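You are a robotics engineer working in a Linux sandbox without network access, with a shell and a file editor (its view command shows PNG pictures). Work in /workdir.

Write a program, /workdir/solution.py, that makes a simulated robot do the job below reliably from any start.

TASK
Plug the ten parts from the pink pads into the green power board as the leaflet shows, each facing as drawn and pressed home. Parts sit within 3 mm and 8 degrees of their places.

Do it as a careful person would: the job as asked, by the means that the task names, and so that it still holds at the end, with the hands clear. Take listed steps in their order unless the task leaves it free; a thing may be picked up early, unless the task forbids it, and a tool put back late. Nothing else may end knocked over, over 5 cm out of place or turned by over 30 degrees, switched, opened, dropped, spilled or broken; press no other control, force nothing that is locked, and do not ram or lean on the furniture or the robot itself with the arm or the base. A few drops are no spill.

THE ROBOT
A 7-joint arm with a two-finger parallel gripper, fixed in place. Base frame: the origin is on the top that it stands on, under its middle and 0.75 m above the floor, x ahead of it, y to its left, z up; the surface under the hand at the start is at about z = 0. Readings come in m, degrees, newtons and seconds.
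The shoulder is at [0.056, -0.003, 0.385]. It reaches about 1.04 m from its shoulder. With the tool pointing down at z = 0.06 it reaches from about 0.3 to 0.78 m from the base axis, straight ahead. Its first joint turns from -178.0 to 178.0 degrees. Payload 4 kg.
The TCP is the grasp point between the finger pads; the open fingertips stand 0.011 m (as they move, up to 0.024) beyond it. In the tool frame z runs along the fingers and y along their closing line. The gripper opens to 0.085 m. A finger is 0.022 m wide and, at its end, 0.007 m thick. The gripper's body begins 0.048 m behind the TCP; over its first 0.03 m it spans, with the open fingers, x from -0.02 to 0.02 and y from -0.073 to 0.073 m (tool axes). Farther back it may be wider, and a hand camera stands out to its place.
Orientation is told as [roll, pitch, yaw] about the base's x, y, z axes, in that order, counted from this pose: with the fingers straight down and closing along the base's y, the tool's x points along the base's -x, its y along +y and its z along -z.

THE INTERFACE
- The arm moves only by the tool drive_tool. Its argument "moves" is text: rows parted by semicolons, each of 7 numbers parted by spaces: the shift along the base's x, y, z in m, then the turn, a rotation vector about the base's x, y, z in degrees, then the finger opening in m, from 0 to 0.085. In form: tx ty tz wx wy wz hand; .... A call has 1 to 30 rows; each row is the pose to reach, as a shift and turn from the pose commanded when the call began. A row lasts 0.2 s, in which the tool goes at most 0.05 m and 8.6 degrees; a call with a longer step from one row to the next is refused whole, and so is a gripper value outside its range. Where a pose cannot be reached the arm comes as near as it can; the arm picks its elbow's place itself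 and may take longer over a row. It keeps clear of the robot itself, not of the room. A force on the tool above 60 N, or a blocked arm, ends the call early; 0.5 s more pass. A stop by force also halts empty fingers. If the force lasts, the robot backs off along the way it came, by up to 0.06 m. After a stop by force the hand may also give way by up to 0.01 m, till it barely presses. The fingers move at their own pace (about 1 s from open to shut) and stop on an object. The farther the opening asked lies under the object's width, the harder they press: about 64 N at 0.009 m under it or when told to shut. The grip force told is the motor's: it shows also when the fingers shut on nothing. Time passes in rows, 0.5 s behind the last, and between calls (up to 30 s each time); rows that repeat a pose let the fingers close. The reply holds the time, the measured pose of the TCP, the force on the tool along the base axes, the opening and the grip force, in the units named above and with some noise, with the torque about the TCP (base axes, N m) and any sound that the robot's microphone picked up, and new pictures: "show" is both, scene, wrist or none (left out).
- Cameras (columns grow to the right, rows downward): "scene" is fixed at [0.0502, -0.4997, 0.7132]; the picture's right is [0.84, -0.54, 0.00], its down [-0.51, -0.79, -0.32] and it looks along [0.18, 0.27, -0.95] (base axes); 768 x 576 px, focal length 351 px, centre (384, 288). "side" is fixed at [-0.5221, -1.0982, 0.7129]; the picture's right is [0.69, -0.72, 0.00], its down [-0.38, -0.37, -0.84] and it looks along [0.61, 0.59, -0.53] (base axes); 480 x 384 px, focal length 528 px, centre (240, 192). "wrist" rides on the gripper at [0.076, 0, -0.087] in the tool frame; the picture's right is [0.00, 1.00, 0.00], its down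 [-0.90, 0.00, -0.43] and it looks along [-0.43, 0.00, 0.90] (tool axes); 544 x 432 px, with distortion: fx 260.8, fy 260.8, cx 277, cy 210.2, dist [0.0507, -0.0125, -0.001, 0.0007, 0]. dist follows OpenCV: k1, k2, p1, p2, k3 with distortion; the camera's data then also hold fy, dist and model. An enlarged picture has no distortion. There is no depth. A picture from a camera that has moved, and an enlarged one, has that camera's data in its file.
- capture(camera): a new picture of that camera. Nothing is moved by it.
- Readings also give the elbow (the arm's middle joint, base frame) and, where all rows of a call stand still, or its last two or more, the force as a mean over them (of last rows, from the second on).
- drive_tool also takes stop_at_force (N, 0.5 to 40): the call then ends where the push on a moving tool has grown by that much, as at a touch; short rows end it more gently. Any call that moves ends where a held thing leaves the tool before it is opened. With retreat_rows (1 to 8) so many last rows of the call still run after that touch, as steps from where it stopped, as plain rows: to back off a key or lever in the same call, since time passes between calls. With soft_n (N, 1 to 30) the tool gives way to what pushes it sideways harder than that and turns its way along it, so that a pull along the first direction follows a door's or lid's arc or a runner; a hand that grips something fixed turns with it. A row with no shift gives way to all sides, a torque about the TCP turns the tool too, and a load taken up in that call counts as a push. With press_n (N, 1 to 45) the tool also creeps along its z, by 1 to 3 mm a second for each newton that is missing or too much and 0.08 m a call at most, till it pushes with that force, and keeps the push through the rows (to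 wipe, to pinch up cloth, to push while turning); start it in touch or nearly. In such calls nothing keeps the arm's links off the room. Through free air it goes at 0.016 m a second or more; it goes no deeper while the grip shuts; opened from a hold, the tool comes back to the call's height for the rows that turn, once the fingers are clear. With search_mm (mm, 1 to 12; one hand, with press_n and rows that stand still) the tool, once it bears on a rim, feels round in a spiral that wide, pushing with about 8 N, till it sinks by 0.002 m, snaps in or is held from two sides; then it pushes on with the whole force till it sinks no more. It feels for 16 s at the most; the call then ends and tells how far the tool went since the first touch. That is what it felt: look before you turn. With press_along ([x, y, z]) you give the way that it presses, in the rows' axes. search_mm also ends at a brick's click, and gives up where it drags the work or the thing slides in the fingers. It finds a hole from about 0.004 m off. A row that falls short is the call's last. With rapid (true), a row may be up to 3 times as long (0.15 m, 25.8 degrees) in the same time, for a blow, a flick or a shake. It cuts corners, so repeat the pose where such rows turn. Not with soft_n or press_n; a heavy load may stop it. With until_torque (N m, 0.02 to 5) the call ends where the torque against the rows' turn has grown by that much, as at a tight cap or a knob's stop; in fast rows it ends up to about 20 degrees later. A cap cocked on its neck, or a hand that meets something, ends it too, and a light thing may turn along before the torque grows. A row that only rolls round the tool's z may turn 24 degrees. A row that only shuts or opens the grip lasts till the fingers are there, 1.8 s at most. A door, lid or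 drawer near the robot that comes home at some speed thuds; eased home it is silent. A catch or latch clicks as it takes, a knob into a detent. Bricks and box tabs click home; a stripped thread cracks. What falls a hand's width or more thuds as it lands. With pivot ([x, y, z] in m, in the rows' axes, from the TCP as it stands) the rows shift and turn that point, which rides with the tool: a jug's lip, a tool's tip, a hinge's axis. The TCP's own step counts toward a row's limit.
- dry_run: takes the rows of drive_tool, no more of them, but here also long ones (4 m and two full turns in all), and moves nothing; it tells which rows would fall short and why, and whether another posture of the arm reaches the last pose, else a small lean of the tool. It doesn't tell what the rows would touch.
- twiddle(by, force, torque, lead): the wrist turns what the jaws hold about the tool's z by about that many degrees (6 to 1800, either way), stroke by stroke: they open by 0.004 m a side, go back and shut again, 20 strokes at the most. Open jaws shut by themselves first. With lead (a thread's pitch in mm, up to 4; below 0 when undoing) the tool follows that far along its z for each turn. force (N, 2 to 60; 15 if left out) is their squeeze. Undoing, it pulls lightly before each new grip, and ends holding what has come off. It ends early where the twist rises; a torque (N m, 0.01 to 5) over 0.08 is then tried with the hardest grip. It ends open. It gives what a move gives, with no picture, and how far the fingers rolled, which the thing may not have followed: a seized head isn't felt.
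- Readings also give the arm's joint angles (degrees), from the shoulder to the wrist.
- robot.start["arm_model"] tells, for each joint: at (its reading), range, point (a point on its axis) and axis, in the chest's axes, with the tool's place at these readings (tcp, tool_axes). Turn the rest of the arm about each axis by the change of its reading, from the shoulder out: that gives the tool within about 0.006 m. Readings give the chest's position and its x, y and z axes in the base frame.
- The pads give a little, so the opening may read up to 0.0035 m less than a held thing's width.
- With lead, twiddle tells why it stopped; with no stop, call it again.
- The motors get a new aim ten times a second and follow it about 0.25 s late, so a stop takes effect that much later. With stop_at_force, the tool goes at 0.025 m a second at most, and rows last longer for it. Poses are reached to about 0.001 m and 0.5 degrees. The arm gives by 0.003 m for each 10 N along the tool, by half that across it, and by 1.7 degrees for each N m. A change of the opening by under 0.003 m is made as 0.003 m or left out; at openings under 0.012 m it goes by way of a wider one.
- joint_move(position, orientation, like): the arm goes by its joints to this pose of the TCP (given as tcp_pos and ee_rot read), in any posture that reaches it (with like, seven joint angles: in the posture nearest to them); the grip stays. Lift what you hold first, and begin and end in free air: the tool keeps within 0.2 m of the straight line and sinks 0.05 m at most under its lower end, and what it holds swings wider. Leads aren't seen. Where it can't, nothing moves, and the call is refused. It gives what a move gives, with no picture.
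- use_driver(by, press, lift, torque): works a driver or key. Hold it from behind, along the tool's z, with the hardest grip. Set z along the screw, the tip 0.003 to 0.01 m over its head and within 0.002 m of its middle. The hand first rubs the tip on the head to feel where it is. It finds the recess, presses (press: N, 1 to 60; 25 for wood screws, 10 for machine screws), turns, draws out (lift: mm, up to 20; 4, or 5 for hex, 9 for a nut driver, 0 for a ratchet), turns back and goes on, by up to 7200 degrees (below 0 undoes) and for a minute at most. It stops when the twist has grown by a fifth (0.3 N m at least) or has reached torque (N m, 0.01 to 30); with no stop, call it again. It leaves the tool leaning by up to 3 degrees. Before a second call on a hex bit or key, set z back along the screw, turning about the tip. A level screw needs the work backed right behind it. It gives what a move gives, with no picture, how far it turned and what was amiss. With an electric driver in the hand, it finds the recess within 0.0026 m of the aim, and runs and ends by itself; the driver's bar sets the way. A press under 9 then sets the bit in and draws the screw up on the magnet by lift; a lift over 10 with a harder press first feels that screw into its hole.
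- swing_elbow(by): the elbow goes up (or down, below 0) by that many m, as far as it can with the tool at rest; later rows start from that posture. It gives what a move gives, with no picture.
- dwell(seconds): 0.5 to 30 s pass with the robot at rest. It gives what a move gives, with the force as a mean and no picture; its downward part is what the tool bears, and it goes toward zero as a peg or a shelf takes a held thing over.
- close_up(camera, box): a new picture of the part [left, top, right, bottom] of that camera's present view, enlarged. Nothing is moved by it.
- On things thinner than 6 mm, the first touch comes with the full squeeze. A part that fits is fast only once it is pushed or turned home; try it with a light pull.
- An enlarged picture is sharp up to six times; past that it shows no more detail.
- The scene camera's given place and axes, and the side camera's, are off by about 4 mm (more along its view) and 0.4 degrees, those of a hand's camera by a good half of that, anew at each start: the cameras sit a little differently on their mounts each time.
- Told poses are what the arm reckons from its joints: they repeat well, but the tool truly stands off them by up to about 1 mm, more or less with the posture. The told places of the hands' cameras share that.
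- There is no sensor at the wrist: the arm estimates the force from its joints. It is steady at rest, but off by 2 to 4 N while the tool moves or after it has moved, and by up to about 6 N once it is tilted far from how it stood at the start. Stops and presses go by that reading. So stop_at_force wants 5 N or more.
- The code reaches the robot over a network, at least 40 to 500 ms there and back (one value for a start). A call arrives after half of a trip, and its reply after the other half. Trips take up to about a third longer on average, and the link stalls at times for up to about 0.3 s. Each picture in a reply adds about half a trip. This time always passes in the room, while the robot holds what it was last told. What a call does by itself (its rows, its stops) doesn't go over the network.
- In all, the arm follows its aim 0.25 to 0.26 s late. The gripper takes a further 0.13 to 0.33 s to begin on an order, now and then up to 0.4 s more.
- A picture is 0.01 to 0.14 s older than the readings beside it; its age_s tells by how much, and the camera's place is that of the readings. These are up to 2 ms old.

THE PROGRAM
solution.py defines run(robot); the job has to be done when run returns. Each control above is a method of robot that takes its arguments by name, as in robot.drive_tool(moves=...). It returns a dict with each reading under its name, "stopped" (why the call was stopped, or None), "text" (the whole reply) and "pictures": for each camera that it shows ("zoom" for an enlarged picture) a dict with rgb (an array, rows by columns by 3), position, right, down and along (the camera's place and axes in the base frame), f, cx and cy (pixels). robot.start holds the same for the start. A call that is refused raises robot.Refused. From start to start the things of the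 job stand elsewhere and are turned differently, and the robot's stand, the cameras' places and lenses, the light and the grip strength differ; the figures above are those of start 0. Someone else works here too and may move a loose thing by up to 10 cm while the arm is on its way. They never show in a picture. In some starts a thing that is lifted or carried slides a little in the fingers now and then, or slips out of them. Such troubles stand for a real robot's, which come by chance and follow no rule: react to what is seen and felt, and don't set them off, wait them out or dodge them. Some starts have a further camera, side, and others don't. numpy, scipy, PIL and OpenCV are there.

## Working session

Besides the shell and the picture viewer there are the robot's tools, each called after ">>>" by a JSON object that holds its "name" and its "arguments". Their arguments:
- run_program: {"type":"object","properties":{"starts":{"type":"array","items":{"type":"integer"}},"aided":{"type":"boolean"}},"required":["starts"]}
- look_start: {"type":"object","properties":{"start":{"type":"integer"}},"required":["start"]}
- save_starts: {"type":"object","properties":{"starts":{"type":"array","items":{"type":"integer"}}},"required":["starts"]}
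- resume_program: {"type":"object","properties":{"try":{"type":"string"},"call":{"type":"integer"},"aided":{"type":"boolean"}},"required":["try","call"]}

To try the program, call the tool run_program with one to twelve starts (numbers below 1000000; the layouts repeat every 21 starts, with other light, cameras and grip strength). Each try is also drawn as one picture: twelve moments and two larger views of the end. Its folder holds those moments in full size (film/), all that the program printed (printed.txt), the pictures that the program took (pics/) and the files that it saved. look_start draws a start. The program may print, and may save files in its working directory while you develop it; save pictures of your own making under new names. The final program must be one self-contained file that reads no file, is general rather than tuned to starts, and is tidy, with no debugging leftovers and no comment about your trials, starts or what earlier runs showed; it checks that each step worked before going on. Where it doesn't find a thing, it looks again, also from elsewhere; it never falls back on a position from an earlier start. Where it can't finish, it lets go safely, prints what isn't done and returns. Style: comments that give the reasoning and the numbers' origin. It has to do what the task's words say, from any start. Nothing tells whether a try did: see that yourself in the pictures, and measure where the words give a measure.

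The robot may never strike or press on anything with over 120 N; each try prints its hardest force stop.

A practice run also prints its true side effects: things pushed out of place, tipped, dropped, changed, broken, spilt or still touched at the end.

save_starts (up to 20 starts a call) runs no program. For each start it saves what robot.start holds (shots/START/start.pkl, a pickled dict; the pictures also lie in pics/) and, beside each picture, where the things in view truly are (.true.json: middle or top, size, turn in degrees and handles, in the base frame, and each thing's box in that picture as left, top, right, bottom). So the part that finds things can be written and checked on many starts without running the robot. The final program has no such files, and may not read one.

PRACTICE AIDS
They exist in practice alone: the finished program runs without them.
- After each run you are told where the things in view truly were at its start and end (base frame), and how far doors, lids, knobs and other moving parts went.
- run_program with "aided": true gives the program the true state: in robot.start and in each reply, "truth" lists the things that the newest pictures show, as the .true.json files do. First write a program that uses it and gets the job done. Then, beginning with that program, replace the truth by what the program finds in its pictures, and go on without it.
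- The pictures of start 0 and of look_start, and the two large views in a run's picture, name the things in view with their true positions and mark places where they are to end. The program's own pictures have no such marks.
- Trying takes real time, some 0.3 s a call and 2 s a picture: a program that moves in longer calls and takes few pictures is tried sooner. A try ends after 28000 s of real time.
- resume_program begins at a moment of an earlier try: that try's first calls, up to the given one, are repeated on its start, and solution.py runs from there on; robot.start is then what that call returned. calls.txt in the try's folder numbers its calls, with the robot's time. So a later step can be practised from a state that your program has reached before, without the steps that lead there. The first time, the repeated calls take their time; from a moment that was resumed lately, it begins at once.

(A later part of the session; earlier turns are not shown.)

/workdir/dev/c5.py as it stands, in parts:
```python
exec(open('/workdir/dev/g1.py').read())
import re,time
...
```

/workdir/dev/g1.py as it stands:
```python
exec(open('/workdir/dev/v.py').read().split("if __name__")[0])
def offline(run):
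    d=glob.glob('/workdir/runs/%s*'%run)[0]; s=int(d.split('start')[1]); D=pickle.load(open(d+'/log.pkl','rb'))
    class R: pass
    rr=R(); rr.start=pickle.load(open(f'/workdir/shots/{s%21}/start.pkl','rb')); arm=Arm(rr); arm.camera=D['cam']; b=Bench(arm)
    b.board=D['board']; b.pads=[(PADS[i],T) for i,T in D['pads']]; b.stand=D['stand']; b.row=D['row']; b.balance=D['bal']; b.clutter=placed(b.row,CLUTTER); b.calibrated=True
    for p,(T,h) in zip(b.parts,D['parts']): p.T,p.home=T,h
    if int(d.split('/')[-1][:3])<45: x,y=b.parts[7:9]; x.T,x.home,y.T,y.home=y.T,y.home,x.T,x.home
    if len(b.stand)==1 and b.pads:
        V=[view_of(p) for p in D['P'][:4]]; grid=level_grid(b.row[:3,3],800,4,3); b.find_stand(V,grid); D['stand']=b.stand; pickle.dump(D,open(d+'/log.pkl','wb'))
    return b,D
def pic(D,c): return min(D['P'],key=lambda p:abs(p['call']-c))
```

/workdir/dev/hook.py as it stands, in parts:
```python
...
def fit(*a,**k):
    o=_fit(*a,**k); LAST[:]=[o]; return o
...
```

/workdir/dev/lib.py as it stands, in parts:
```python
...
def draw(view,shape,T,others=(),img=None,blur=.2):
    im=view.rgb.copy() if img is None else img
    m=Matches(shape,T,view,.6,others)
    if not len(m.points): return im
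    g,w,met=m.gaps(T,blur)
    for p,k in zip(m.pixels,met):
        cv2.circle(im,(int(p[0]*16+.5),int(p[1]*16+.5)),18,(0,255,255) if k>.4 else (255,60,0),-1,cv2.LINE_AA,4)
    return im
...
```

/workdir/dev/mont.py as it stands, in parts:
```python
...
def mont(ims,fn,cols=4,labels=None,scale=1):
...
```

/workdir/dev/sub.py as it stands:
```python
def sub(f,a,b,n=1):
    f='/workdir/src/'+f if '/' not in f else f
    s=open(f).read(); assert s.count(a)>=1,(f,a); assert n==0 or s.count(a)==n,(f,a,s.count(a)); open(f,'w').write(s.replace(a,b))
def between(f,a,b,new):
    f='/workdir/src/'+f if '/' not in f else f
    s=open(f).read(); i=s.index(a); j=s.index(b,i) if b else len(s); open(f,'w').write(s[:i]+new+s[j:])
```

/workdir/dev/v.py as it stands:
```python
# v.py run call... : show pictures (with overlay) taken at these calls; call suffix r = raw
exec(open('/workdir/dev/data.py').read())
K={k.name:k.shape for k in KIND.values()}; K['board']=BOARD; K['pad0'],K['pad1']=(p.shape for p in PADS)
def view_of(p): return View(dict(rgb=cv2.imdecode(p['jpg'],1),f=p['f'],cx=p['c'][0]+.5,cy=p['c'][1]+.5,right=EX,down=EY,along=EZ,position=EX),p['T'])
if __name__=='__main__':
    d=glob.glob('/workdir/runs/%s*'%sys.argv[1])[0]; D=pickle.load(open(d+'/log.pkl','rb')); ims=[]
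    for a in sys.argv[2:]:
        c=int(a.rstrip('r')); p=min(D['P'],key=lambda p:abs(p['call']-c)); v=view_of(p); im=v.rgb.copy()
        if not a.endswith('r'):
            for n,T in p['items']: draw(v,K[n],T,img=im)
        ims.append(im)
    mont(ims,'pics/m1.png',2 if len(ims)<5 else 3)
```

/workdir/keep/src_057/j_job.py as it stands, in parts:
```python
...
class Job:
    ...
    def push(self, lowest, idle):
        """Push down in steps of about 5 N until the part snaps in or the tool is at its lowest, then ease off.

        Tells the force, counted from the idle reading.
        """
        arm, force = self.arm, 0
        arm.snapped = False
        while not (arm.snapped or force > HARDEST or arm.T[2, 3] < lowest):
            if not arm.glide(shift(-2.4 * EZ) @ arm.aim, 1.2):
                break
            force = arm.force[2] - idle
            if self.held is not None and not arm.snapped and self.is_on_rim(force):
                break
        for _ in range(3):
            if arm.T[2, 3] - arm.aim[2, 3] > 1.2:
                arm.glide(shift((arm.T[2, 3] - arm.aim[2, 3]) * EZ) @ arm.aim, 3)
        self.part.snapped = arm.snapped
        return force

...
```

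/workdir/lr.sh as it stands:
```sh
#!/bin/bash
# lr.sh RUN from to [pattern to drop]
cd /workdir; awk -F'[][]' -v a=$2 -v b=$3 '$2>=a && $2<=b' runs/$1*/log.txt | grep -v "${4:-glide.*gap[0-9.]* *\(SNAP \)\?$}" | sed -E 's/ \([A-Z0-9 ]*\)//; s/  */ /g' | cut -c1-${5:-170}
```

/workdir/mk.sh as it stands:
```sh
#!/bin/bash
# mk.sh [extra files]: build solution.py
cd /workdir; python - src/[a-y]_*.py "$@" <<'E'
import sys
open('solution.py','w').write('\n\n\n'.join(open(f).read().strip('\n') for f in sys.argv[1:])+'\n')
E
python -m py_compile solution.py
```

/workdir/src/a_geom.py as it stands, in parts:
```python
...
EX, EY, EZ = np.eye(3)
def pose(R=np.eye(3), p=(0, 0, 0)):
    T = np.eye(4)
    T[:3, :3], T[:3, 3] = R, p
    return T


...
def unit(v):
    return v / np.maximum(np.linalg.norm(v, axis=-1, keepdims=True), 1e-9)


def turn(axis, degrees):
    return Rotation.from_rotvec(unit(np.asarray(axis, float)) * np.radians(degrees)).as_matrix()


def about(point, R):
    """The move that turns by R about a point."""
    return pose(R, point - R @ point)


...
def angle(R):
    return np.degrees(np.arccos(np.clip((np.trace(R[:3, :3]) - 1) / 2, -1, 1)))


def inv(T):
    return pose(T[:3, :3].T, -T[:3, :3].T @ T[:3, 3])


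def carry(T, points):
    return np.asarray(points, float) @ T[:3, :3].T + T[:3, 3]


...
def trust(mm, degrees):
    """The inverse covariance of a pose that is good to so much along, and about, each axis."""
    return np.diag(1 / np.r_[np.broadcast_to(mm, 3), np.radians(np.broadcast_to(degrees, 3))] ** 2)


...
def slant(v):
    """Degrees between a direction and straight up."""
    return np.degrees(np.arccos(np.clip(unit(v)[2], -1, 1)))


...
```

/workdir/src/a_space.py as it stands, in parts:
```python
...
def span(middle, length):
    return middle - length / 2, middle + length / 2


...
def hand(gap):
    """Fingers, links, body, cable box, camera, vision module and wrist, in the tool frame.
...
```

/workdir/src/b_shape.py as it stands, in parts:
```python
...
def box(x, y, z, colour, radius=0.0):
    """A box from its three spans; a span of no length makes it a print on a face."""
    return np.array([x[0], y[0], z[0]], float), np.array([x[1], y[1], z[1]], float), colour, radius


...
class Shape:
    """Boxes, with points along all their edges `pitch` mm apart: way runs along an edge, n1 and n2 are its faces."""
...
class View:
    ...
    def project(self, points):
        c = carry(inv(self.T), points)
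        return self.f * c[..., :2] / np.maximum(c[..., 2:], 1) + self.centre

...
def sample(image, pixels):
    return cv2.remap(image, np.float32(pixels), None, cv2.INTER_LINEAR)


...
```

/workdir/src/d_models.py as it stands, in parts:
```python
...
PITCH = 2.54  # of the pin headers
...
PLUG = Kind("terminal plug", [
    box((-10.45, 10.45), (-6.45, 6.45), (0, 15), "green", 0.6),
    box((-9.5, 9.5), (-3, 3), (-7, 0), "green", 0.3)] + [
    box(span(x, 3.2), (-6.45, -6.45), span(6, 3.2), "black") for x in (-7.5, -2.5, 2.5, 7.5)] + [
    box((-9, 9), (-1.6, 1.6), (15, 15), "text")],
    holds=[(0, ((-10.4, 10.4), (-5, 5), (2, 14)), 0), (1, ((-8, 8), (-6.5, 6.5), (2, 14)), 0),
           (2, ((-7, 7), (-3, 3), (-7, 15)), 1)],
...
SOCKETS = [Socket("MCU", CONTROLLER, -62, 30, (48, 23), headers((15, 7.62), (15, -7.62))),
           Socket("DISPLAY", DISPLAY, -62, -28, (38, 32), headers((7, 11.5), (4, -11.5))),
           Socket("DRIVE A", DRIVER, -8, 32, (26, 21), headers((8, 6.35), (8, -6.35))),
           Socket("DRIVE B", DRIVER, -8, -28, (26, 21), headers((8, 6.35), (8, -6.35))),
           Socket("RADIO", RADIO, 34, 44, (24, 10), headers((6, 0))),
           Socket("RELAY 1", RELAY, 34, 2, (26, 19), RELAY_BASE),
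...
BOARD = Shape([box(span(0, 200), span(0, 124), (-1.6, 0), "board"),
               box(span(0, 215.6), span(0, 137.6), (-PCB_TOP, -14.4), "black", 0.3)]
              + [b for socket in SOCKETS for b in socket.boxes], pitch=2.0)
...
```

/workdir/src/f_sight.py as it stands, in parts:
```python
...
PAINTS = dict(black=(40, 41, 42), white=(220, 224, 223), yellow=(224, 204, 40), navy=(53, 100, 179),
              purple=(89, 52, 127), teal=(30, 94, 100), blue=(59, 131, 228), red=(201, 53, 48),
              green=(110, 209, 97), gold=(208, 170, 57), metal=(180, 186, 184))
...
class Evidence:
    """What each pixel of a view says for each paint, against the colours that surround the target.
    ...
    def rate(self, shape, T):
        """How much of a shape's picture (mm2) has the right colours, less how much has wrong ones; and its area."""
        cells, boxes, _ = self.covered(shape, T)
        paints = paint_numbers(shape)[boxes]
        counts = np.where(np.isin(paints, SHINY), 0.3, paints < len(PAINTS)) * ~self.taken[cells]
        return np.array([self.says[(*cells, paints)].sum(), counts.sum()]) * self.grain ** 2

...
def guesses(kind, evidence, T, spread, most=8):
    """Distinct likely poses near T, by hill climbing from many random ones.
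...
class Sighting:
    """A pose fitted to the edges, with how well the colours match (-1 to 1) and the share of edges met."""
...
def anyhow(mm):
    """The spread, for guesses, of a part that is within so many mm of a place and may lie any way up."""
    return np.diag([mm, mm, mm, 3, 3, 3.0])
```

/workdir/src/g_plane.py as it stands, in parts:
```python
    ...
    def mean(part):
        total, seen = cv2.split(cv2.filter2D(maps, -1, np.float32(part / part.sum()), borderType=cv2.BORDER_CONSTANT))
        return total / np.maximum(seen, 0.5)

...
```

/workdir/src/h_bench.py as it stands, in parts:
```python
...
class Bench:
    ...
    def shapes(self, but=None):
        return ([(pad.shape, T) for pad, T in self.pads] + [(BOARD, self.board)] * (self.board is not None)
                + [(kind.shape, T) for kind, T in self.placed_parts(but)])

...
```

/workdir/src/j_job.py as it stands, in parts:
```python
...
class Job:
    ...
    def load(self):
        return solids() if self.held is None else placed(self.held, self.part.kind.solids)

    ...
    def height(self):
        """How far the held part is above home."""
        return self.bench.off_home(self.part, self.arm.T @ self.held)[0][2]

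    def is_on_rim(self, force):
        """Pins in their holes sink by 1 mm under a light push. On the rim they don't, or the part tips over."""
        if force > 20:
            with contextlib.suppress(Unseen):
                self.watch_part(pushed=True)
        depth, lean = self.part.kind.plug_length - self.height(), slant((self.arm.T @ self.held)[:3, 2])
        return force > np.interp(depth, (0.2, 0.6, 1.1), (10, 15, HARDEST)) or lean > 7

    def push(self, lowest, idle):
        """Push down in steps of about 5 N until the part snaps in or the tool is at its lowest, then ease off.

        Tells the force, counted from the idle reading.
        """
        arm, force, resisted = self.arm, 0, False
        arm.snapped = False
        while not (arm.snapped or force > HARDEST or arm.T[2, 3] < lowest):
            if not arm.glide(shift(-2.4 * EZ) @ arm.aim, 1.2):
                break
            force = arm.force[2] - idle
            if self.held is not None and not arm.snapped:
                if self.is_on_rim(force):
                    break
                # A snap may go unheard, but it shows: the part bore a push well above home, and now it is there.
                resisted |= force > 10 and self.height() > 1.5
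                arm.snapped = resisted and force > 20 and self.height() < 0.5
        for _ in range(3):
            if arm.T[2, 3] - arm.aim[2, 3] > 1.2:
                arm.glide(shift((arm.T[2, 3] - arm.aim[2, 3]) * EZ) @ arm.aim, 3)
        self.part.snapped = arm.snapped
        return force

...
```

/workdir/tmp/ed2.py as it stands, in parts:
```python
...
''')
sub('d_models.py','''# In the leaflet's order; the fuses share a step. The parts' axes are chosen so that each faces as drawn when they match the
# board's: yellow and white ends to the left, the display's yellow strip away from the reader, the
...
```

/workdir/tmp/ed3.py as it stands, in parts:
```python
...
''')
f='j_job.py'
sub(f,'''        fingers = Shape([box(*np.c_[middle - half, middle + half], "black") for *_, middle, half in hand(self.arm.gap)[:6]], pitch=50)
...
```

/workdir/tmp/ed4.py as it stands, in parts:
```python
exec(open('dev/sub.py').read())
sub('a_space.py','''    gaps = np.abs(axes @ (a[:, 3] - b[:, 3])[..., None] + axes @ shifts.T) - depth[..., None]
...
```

View /workdir/pics/m1.png

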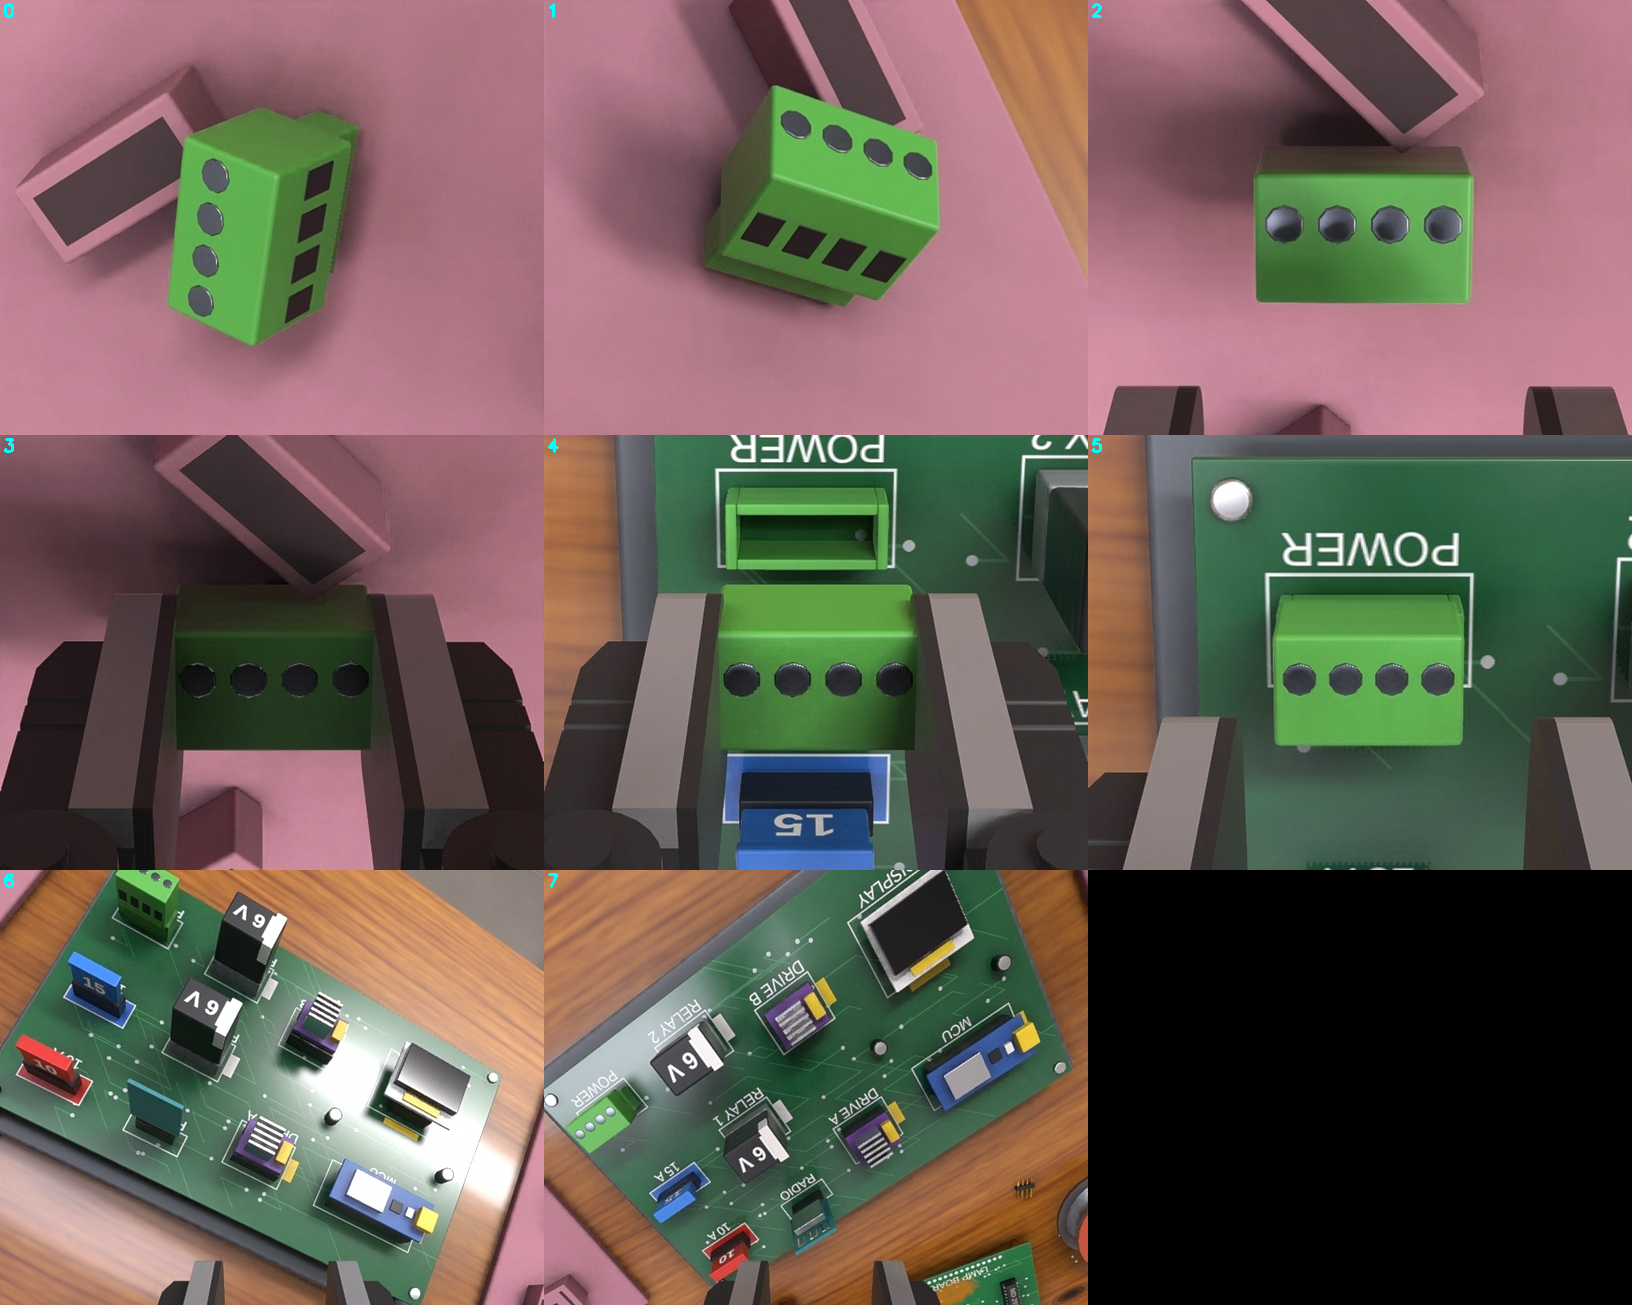

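```bash
cd /workdir && cat > dev/c6.py <<'E'
exec(open('/workdir/dev/g1.py').read())
b,D=offline('059_start349')
part=b.parts[-1]; part.home=False; part.T=None; kind=part.kind
V=[view_of(pic(D,c)) for c in (775,778)]; T=pic(D,778)['items'][0][1]; others=b.shapes(part)
mid=carry(T,kind.shape.middle)
ev=[Evidence(v,b.balance,mid,kind.radius+3,others) for v in V]
ims=[]
for S in (T,T@pose(turn(EZ,180))):
    f=Sighting(kind,ev,S,others); print(f.share,f.right,f.area,f.match)
    for v in V:
        im=v.rgb.copy(); draw(v,kind.shape,f.T,img=im); ims.append(im)
for e in ev:
    for n in ('green','black'):
        s=e.says[...,list(PAINTS).index(n)]; ims.append(cv2.resize(np.uint8(np.dstack([127+127*s]*3)),(544,432),interpolation=0))
G=guesses(kind,ev,T,anyhow(4))
for g in G:
    f=Sighting(kind,ev,g,others); print('%.0f %.2f %.0f'%(angle(inv(T)@f.T),f.share,f.right))
mont(ims,'pics/m1.png',4)
E
python dev/c6.py; sed -n 1,94p src/b_shape.py
```

```text
0.7850467595976923 554.1484218735802 912.7347784835159 0.5941114608962483
0.7240691457236887 601.7523384085586 914.3343819989536 0.6440438776545339
180 0.72 602
0 0.78 554
178 0.33 572
91 0.36 479
116 0.18 489
101 0.29 484
177 0.34 517
98 0.17 496
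# ----------------------------------------------------------------------------
# Shapes made of coloured boxes, and fitting their edges to pictures
# ----------------------------------------------------------------------------

def box(x, y, z, colour, radius=0.0):
    """A box from its three spans; a span of no length makes it a print on a face."""
    return np.array([x[0], y[0], z[0]], float), np.array([x[1], y[1], z[1]], float), colour, radius


def entry(lo, hi, origin, rays):
    """For each ray and box, how many ray lengths from the origin it enters (inf: never)."""
    scale = (1 / np.where(np.abs(rays) < 1e-9, 1e-9, rays)).astype(np.float32)
    near, far = np.float32(0), np.float32(np.inf)
    for k in range(3):
        a = np.float32(lo[:, k] - origin[k]) * scale[..., k, None]
        b = np.float32(hi[:, k] - origin[k]) * scale[..., k, None]
        near, far = np.maximum(near, np.minimum(a, b)), np.minimum(far, np.maximum(a, b))
    return np.where(near <= far, near, np.inf)


class Shape:
    """Boxes, with points along all their edges `pitch` mm apart: way runs along an edge, n1 and n2 are its faces."""

    def __init__(self, boxes, pitch=1.0):
        self.boxes = boxes
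        self.lo, self.hi = (np.array([b[i] for b in boxes]) for i in (0, 1))
        self.solid = (self.hi - self.lo).min(1) > 0
        self.size = self.hi.max(0) - self.lo.min(0)
        self.middle = (self.hi.max(0) + self.lo.min(0)) / 2
        self.solids = solids(*np.dstack([self.lo, self.hi])[self.solid])
        self.corners = np.array([c for lo, hi in zip(self.lo[self.solid], self.hi[self.solid])
                                 for c in itertools.product(*zip(lo, hi))])
        rows = []
        for index, (lo, hi, colour, radius) in enumerate(boxes):
            for k, i, j in ((0, 1, 2), (1, 2, 0), (2, 0, 1)):
                count = int((hi[k] - lo[k]) / pitch + 0.27) * (colour != "text")  # lettering has no outline
                sides = [(-1, 1) if hi[a] > lo[a] else (0,) for a in (i, j)]
                for si, sj in itertools.product(*sides):
                    n1, n2 = np.eye(3)[i] * si, np.eye(3)[j] * sj
                    core = (lo + hi) / 2 + (n1 + n2) * ((hi - lo) / 2 - radius)
                    for t in (np.arange(count) + 0.5) / max(count, 1) - 0.5:
                        rows.append(np.r_[core + np.eye(3)[k] * t * (hi[k] - lo[k] - 2 * radius),
                                          np.eye(3)[k], n1, n2, radius, index])
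        rows = np.array(rows)
        self.core, self.way, self.n1, self.n2 = (rows[:, a:a + 3] for a in (0, 3, 6, 9))
        self.radius, self.owner = rows[:, 12:13], rows[:, 13].astype(int)
        # Prints are known to be lighter (+1) or darker (-1) than what surrounds them.
        light = np.array([1 if b[2] in ("white", "yellow") else -1 for b in boxes])
        self.tone = (light * ~self.solid)[self.owner]

    def hides(self, eye, points, owner=None):
        """Which points lie behind one of the boxes (other than their own) for that eye."""
        rays = points - eye
        first = entry(self.lo[self.solid] + 0.03, self.hi[self.solid] - 0.03, eye, rays)
        if owner is not None:
            first[owner[:, None] == np.flatnonzero(self.solid)] = np.inf
        return first.min(1) < 1 - 0.05 / np.linalg.norm(rays, axis=1)

    def hit(self, eye, rays):
        """The first box along each ray, and how far it is (inf: none). Prints lie on top of their face."""
        far = entry(self.lo, self.hi, eye, rays)
        return (far * (1 - 1e-4 * ~self.solid)).argmin(-1), far.min(-1)

    def aspects(self):
        """For 400 directions of view: 90 points spread over what shows, their boxes, and the area."""
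        z = np.linspace(-0.9975, 0.9975, 400)
        spiral = np.arange(400) * np.pi * (3 - np.sqrt(5))
        ways = np.c_[np.sqrt(1 - z * z) * np.cos(spiral), np.sqrt(1 - z * z) * np.sin(spiral), z]
        scatter = (np.arange(500)[:, None] * [0.7548777, 0.5698403]) % 1  # fills a square evenly
        points, boxes, areas = [], [], []
        for way in ways:
            across = unit(np.cross(way, EZ))
            plane = np.array([across, np.cross(way, across)])
            flat = (self.corners - self.middle) @ plane.T
            eye = self.middle + 1000 * way
            rays = self.middle + (flat.min(0) + scatter * np.ptp(flat, axis=0)) @ plane - eye
            first, far = self.hit(eye, rays)
            shown = np.flatnonzero(np.isfinite(far))
            some = np.resize(shown, 90)
            points.append(eye + rays[some] * far[some, None] - self.middle)
            boxes.append(first[some])
            areas.append(np.ptp(flat, axis=0).prod() * len(shown) / len(rays))
        return np.float32(ways), np.float32(points), np.array(boxes), np.array(areas)

    def edges(self, eye):
        """Points on all edges as they appear from the eye, and which of them show."""
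        sight = eye - self.core
        f1, f2 = (sight * self.n1).sum(1) > 0, (sight * self.n2).sum(1) > 0
        # A rounded edge appears at its crest between two seen faces, else where the sight grazes it.
        crest = unit(self.n1 + self.n2)
        graze = unit(np.cross(self.way, sight))
        graze *= np.sign((graze * crest).sum(1, keepdims=True))
        points = self.core + self.radius * np.where((f1 & f2)[:, None], crest, graze)
```

View /workdir/pics/m1.png

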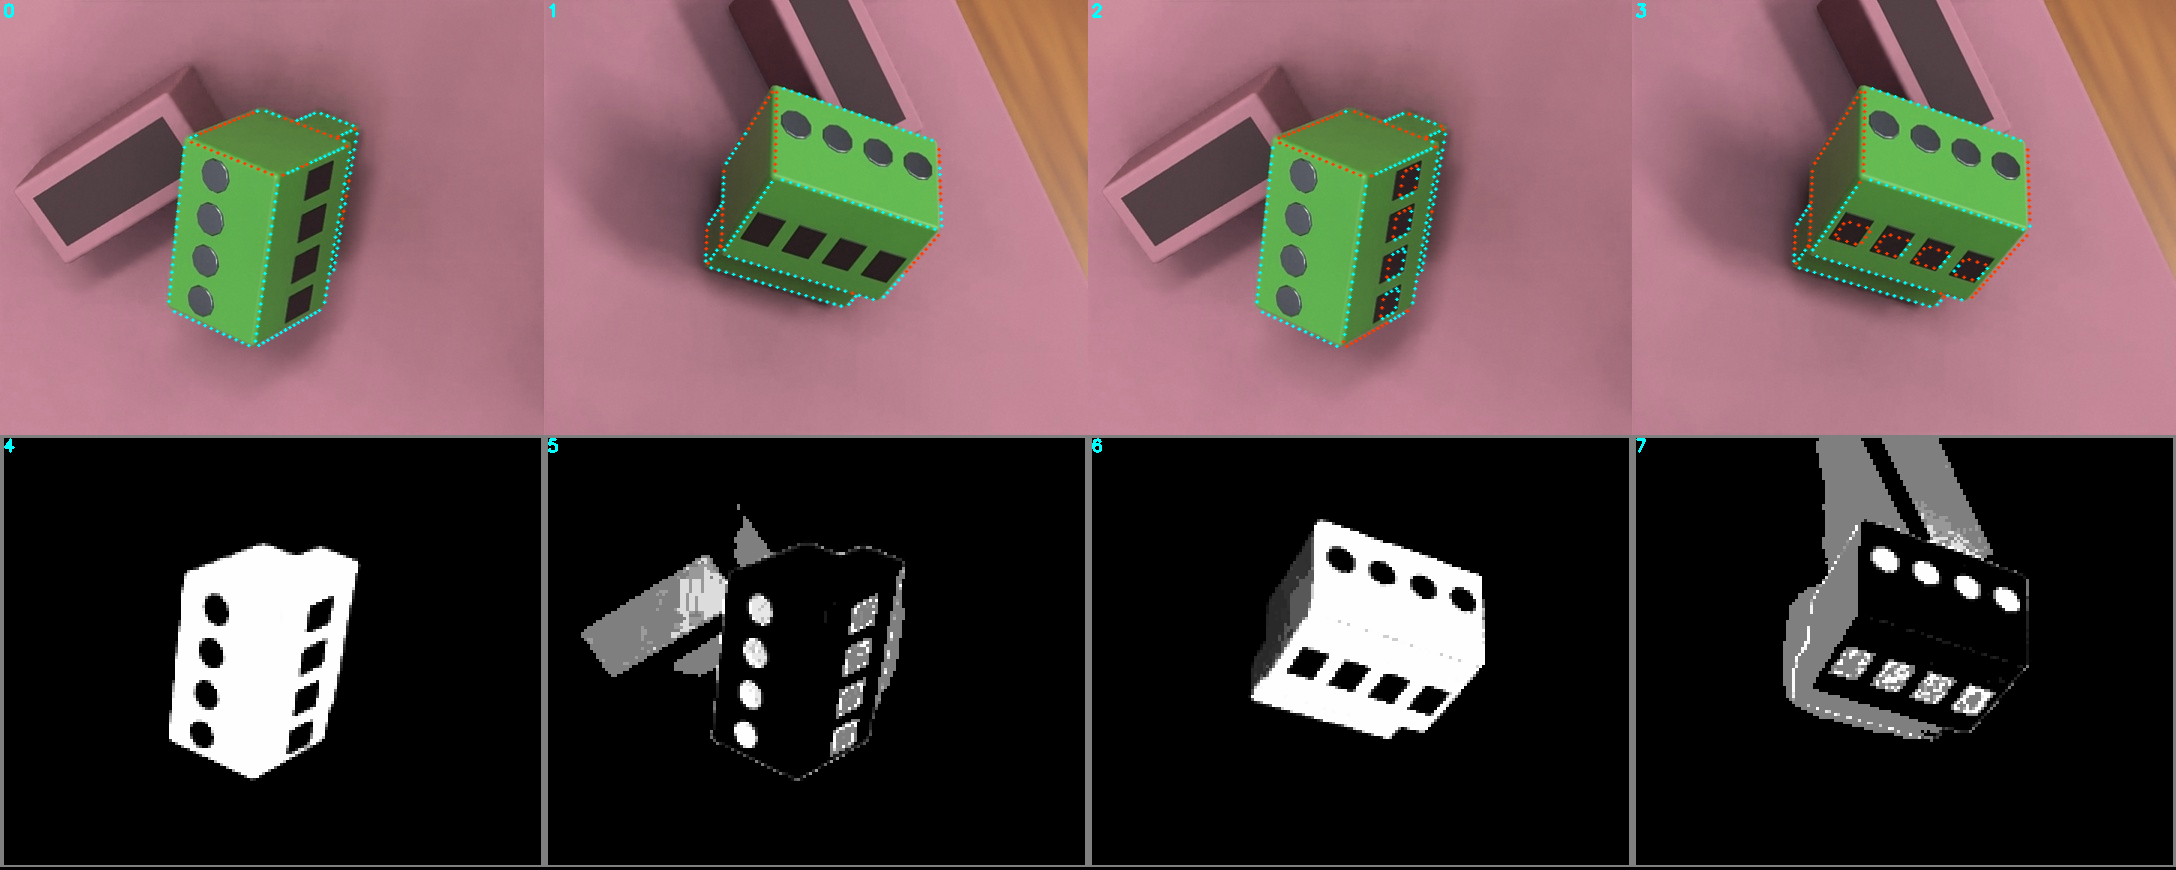

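```bash
cd /workdir && cat > dev/c7.py <<'E'
exec(open('/workdir/dev/g1.py').read())
bare=Shape(PLUG.shape.boxes[:2]); fronts=[];tops=[]
for d in sorted(glob.glob('runs/05[679]_*')):
    try: D=pickle.load(open(d+'/log.pkl','rb'))
    except: continue
    for p in D['P']:
        if p['tag']!='insp' or p['items'][0][0]!='terminal plug' or p['f']<900: continue
        v=view_of(p); T=p['items'][0][1]
        if '349' in d and p['call']>770: T=T@pose(turn(EZ,180))
        T,s=fit(bare,T,[v],(1.2,.6),(T,trust(.5,1)))
        if s<.75: continue
        e=unit(carry(inv(T),v.T[:3,3]))
        u,w=np.meshgrid(np.arange(-12,12,.05),np.arange(17,-2,-.05))
        if e[1]<-.6: fronts.append(sample(v.rgb,v.project(carry(T,np.dstack([u,0*u-6.45,w])))))
        u,w=np.meshgrid(np.arange(-12,12,.05),np.arange(9.5,-9.5,-.05))
        if e[2]>.6: tops.append(sample(v.rgb,v.project(carry(T,np.dstack([u,w,0*u+15])))))
print(len(fronts),len(tops))
F=np.median(fronts,0); G=np.median(tops,0)
def runs(a,x):
    m=a<(np.percentile(a,10)+np.percentile(a,90))/2; return np.round(x[1:][m[1:]!=m[:-1]],2)
x=np.arange(-12,12,.05); z=np.arange(17,-2,-.05); y=np.arange(9.5,-9.5,-.05)
gr=lambda I:I[...,1]-I[...,0]
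print('front x',runs(gr(F)[np.abs(z-6)<1].mean(0),x)); print('front z',runs(gr(F)[:,np.abs(np.abs(x)-2.5)<1].mean(1),z))
print('top y',runs(gr(G)[:,np.abs(np.abs(x)-2.5)<.3].mean(1),y)); print('top x',runs(gr(G)[np.abs(y-1.7)<.3].mean(0),x))
mont([np.uint8(F),np.uint8(G)]+fronts[:3]+tops[:3],'pics/m1.png',4)
E
python dev/c7.py
```

```text
1 2
front x [-10.7   -9.35  -5.95  -4.25  -0.85   0.85   4.25   5.95   9.35  10.1 ]
front z [9.15 3.75 0.6 ]
top y [ 6.2   3.35 -0.05]
top x [-10.2   -9.35  -5.85  -4.3   -0.8    0.75   4.3    5.8    9.35  10.3 ]
```

View /workdir/pics/m1.png

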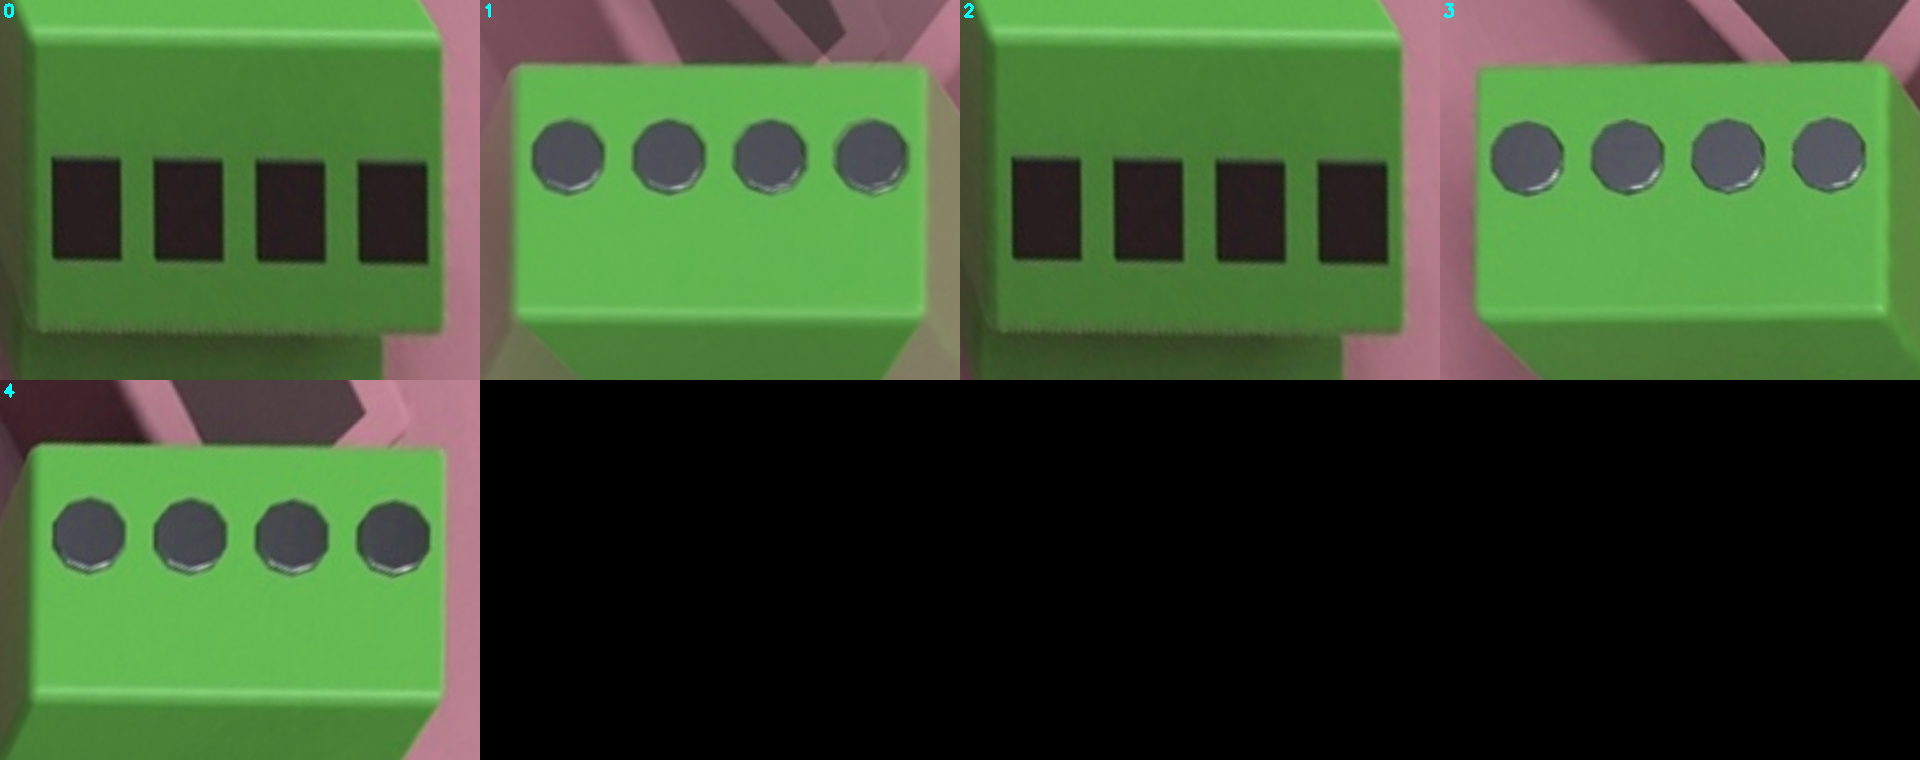

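```bash
cd /workdir && python - <<'E'
exec(open('dev/sub.py').read())
sub('d_models.py','''    box(span(x, 3.2), (-6.45, -6.45), span(6, 3.2), "black") for x in (-7.5, -2.5, 2.5, 7.5)] + [
    box((-9, 9), (-1.6, 1.6), (15, 15), "text")],
''','''    box(span(i * PITCH, 3.4), (-6.45, -6.45), (3.65, 8.85), "black") for i in (-3, -1, 1, 3)] + [
    box(span(i * PITCH, 3.6), span(1.7, 3.6), (15, 15), "text") for i in (-3, -1, 1, 3)],
''')
sub('j_job.py','''        arm, force, resisted = self.arm, 0, False
''','''        arm, force = self.arm, 0
''')
sub('j_job.py','''            if self.held is not None and not arm.snapped:
                if self.is_on_rim(force):
                    break
                # A snap may go unheard, but it shows: the part bore a push well above home, and now it is there.
                resisted |= force > 10 and self.height() > 1.5
                arm.snapped = resisted and force > 20 and self.height() < 0.5
''','''            if self.held is not None and not arm.snapped and self.is_on_rim(force):
                break
''')
E
./mk.sh; cat dev/lib.py | head -5; python dev/c6.py; cat > dev/c8.py <<'E'
exec(open('/workdir/dev/g1.py').read())
import re
KK={k.name:k for k in KIND.values()}; HALF=pose(turn(EZ,180))
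for d in sorted(glob.glob('runs/05[1-79]_*'))[int(sys.argv[1])::2]:
    run=d[5:]
    try: b,D=offline(run); L=open(d+'/log.txt').read()
    except Exception as e: continue
    P=D['P']
    if not all(p.home for p in b.parts): continue
    # final check
    V=[view_of(p) for p in P[-2:]]; row=[]
    for part in b.parts:
        k=part.kind
        if len(k.turns)>1: continue
        home=b.board@part.socket.home; others=b.shapes(part)
        T,s=fit(k.shape,home,V,(2,1.2,.6),(home,trust(.3,1.5)),others)
        ev=[Evidence(v,b.balance,home[:3,3],k.radius+3,others) for v in V]
        a,t=(sum(e.rate(k.shape,S)[0] for e in ev) for S in (T,T@HALF)); print('F',run[-3:],k.name.split()[-1],'%.0f %.0f'%(a,a-t))
    for i,p in enumerate(P):
        if p['tag']=='home' and i<len(P)-1 and len(KK[p['items'][0][0]].turns)==1:
            n,T=p['items'][0]; k=KK[n]; v=view_of(p)
            fingers=[box(*np.c_[m-hf,m+hf],"black") for *_,m,hf in hand(p['gap'])[:6]]
            e=Evidence(v,b.balance,T[:3,3],k.radius+3,[(BOARD,T@inv(min((s.home for s in SOCKETS if s.kind is k),key=lambda h:np.linalg.norm((b.board@h-T)[:3,3]))))])
            a,t=(e.rate(k.shape,S)[0] for S in (T,T@HALF)); print('H',run[-3:],n.split()[-1],'%.0f %.0f'%(a,a-t))
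    for c,n in re.findall(r'\[(\d+)\] inspect ([a-z ]+) \(.*\) True',L):
        k=KK[n]
        if len(k.turns)>1: continue
        i=[j for j,p in enumerate(P) if p['call']==int(c)][0]; T=P[i]['items'][0][1]; V=[view_of(p) for p in P[i-1:i+1]]
        others=[(p.shape,X) for p,X in b.pads]+[(BOARD,b.board)]
        ev=[Evidence(v,b.balance,carry(T,k.shape.middle),k.radius+3,others) for v in V]
        a,t=(Sighting(k,ev,S,others) for S in (T,T@about(k.shape.middle,turn(EZ,180))))
        print('I',run[-3:],n.split()[-1],'%.0f %.0f'%(a.right,a.right-t.right),'%.2f %.2f'%(a.share,a.share-t.share),c,'%.0f'%slant(T[:3,2]),flush=True)
E
(timeout 570 python dev/c8.py 0 > tmp/c2a.txt &  timeout 570 python dev/c8.py 1 > tmp/c2b.txt; wait); cat > dev/c9.py <<'E'
import numpy as np,collections
R=[l.split() for f in 'ab' for l in open(f'/workdir/tmp/c2{f}.txt')]
G=collections.defaultdict(list)
for r in R: G[r[0],r[2]].append(r)
for k,v in sorted(G.items()):
    v.sort(key=lambda r:float(r[4])); print(k,len(v),'median',v[len(v)//2][4],'|',' ; '.join(' '.join([r[1]]+r[3:]) for r in v[:5]))
E
python dev/c9.py
```

```text
import pickle,glob,json,sys,os,time
for _f in sorted(glob.glob('/workdir/src/[a-y]_*.py')): exec(compile(open(_f).read(),_f,'exec'))
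exec(open('/workdir/dev/mont.py').read())
np.set_printoptions(precision=2,suppress=True,linewidth=170)
def draw(view,shape,T,others=(),img=None,blur=.2):
0.7850467595976923 512.7638192374249 922.0873180806387 0.5442848124546502
0.8118186871587211 704.0622436294852 923.568763378103 0.7461695119164901
180 0.81 704
178 0.37 594
92 0.29 502
0 0.79 512
107 0.18 481
116 0.15 446
176 0.34 522
172 0.19 442
('F', 'controller') 51 median 132 | 291 112 36 ; 304 179 78 ; 322 162 87 ; 299 85 92 ; 282 160 93
('F', 'display') 51 median 55 | 294 -125 -72 ; 273 -99 -68 ; 314 -34 -58 ; 329 -38 -52 ; 341 -82 -42
('F', 'driver') 102 median 57 | 304 38 15 ; 327 61 17 ; 348 52 21 ; 298 12 23 ; 328 35 23
('F', 'plug') 51 median 43 | 349 193 -67 ; 347 53 -30 ; 326 64 -2 ; 305 90 3 ; 341 101 15
('F', 'radio') 51 median 193 | 274 31 -9 ; 278 149 129 ; 280 113 130 ; 295 104 132 ; 328 164 143
('F', 'relay') 102 median 254 | 312 150 131 ; 312 131 140 ; 352 150 144 ; 318 134 153 ; 350 127 160
('H', 'controller') 51 median 57 | 279 39 24 ; 296 7 28 ; 291 13 29 ; 276 10 29 ; 317 9 29
('H', 'display') 50 median 155 | 295 0 0 ; 301 26 4 ; 282 6 9 ; 315 -12 11 ; 280 28 12
('H', 'driver') 102 median 31 | 280 0 0 ; 322 0 0 ; 274 0 0 ; 295 0 0 ; 301 0 0
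('H', 'plug') 57 median 17 | 349 96 -52 ; 350 -9 -4 ; 273 41 0 ; 275 57 0 ; 278 41 0
('H', 'radio') 51 median 98 | 299 31 32 ; 280 20 34 ; 295 19 38 ; 318 33 39 ; 322 27 40
('H', 'relay') 102 median 66 | 332 -1 14 ; 297 -7 21 ; 296 23 26 ; 349 -16 26 ; 327 -2 27
('I', 'controller') 100 median 1349 | 353 906 40 0.77 0.02 93 155 ; 319 1081 111 0.54 0.11 90 178 ; 345 190 169 0.81 0.40 134 6 ; 279 855 217 0.71 0.15 87 149 ; 353 917 262 0.79 0.07 89 155
('I', 'display') 61 median 792 | 299 84 132 0.86 0.31 191 1 ; 330 1688 160 0.86 0.21 148 180 ; 299 169 179 0.84 0.29 168 1 ; 330 1207 185 0.84 0.37 238 136 ; 330 908 211 0.79 0.15 213 110
('I', 'driver') 133 median 268 | 344 382 7 0.81 0.04 343 180 ; 344 416 7 0.73 -0.00 384 180 ; 315 398 14 0.71 0.03 265 180 ; 279 256 35 0.78 0.14 581 100 ; 279 245 42 0.82 0.14 466 104
('I', 'plug') 98 median 278 | 349 513 -191 0.79 -0.03 778 23 ; 331 467 6 0.84 0.09 699 180 ; 304 183 16 0.49 -0.03 1080 180 ; 331 448 29 0.80 0.17 749 90 ; 331 450 38 0.82 0.14 928 90
('I', 'radio') 56 median 343 | 322 138 85 0.86 0.43 249 5 ; 280 108 86 0.85 0.44 222 5 ; 295 140 97 0.80 0.40 439 5 ; 301 116 127 0.82 0.49 219 5 ; 332 419 179 0.85 0.38 238 4
('I', 'relay') 163 median 318 | 319 750 136 0.78 0.34 686 115 ; 304 669 156 0.74 0.36 468 89 ; 305 702 158 0.79 0.33 681 91 ; 305 376 159 0.77 0.27 658 90 ; 352 689 175 0.70 0.22 529 89
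```

```bash
cd /workdir && ./lr.sh 059_start345 775 990 | cut -c1-130 | grep -v "pad 0\|done"; python dev/v.py 059_start345 790 803 804 817 818 885
```

```text
[779] inspect terminal plug True 0.72/0.85 [-16.8,-600.0,12.3]
[780] PLAN terminal plug at [-16.8,-600.0,12.5] tilt90 dir 1s w20.8 bite5.4 ax0 lean 45/45 camdn tip [0.0,3.1,8.3]
[781] grip 26.8 -> 25.7 0N F [-1.3,-0.2,-0.5]
[792] grip 0.0 -> 20.7 61N F [-0.8,-0.5,0.5]
[793] held [0.4,0.5,0.2] [0.4,-0.6,0.3] 0.80 grip 20.7 61N
[796] held [0.3,0.5,0.1] [0.3,0.4,0.2] 0.76 grip 20.7 60N
[800] board [0.1,-0.4,-0.4] 0.67
[801] held [0.1,0.7,0.0] [0.4,0.0,-0.0] 0.55 grip 20.7 60N
[803] board [0.3,-0.2,-0.1] 0.66
[804] held [0.1,0.7,0.0] [0.4,0.0,-0.0] 0.54 grip 20.7 61N
[813] PUSH terminal plug (-0.0,0.1)8.3@3 8.2@8 8.2@12 8.3@0 no 12
[814] held [0.1,0.7,-0.0] [0.4,-0.1,-0.1] 0.66 grip 20.7 61N
[817] board [0.1,0.1,0.2] 0.64
[818] held [0.1,0.7,0.0] [0.5,-0.0,-0.1] 0.55 grip 20.7 61N
[824] PUSH terminal plug (-0.1,0.1)7.8@3 7.8@6 7.7@12 7.8@1 no 12
[825] held [0.1,0.7,-0.0] [0.5,0.1,-0.1] 0.52 grip 20.7 61N
[828] board [-0.1,0.1,-0.3] 0.66
[829] held [0.1,0.7,-0.0] [0.5,0.0,-0.1] 0.49 grip 20.7 61N
[834] PUSH terminal plug (0.2,0.7)8.0@3 8.0@8 7.9@12 8.0@1 no 12
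[835] held [0.1,0.7,-0.0] [0.5,0.1,-0.1] 0.52 grip 20.7 61N
[838] board [-0.0,-0.1,0.1] 0.67
[839] held [0.1,0.7,-0.0] [0.5,-0.1,-0.1] 0.52 grip 20.7 61N
[845] PUSH terminal plug (0.2,-0.8)7.9@3 7.9@8 7.8@12 7.8@0 no 12
[846] held [0.1,0.7,-0.0] [0.5,-0.1,-0.1] 0.66 grip 20.7 61N
[849] board [0.3,-0.0,-0.0] 0.66
[850] held [0.1,0.7,-0.0] [0.5,-0.1,-0.1] 0.54 grip 20.7 60N
[855] PUSH terminal plug (-0.5,0.3)8.2@4 8.1@8 8.1@12 8.2@0 no 12
[856] held [-0.0,0.6,-0.1] [0.4,-0.1,-0.0] 0.61 grip 20.7 61N
[859] board [-0.3,-0.1,0.2] 0.67
[860] held [0.1,0.6,-0.0] [0.5,-0.1,-0.1] 0.53 grip 20.7 61N
[867] PUSH terminal plug (1.3,-0.2)7.9@3 7.9@9 7.8@12 7.9@1 no 12
[868] held [0.0,0.7,-0.1] [0.5,-0.1,-0.2] 0.70 grip 20.7 61N
[871] board [-0.1,0.3,-0.0] 0.67
[872] held [0.0,0.6,-0.1] [0.6,-0.1,-0.2] 0.55 grip 20.7 61N
[878] PUSH terminal plug (0.1,1.7)7.8@2 7.7@8 7.7@12 7.8@0 no 12
[879] held [0.6,0.6,0.3] [0.8,1.4,-0.7] 0.35 grip 20.7 60N
[882] board [0.1,-0.1,-0.1] 0.65
[883] held [0.0,0.6,-0.1] [0.6,-0.2,-0.2] 0.53 grip 20.7 60N
[894] PUSH terminal plug (0.3,-1.5)8.3@4 8.3@8 8.2@12 8.2@1 no 12
[895] held [-0.0,0.6,-0.1] [0.6,-0.3,-0.3] 0.60 grip 20.7 61N
[897] !! insert Mishap the pins of the terminal plug do not find their holes
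[903] held [-0.1,0.6,-0.1] [0.5,0.2,-0.1] 0.52 grip 20.7 60N
[906] glide z36.9 aim28.6 xy [0.2,0.3] F [-2.0,-1.0,-0.0] gap20.7 stopped in r
[907] grip 26.8 -> 26.5 0N F [-2.3,-0.9,-0.9]
[911] recovered
[926] board [65.2,-431.1,22.0] -92.3
[937] spot missing []
[941] inspect terminal plug True 0.73/0.82 [70.0,-643.1,12.5]
[942] PLAN terminal plug at [70.0,-643.1,12.5] tilt90 dir 1s w20.8 bite6.3 ax0 lean 55/35 camdn tip [0.0,4.9,4.5]
[943] grip 26.8 -> 26.5 0N F [-2.4,-1.0,1.1]
[950] grip 0.0 -> 20.7 61N F [-1.3,-0.9,0.7]
[951] held [-0.2,0.4,-0.2] [0.7,-0.7,0.1] 0.67 grip 20.7 61N
[954] held [-0.1,0.4,-0.1] [0.6,-0.6,0.3] 0.74 grip 20.7 61N
[960] board [-0.2,-0.1,0.2] 0.68
[961] held [-0.1,0.4,-0.1] [0.6,-0.6,0.2] 0.70 grip 20.7 60N
[963] board [0.0,-0.2,-0.3] 0.64
[964] held [-0.1,0.4,-0.1] [0.6,-0.6,0.1] 0.72 grip 20.7 61N
[975] PUSH terminal plug (0.2,0.5)7.4@3 6.2@6 5.9@9 5.6@13 5.3@16 (0.1,0.4)0.4@13 (0.1,0.4)0.4@2 SNAP
[976] grip 26.8 -> 26.9 0N F [0.1,0.3,0.6]
[979] board [0.0,0.4,0.1] 0.70
[980] shows_home terminal plug True 0.91 [0.1,-0.1,0.2,0.1,0.1,0.2]
```

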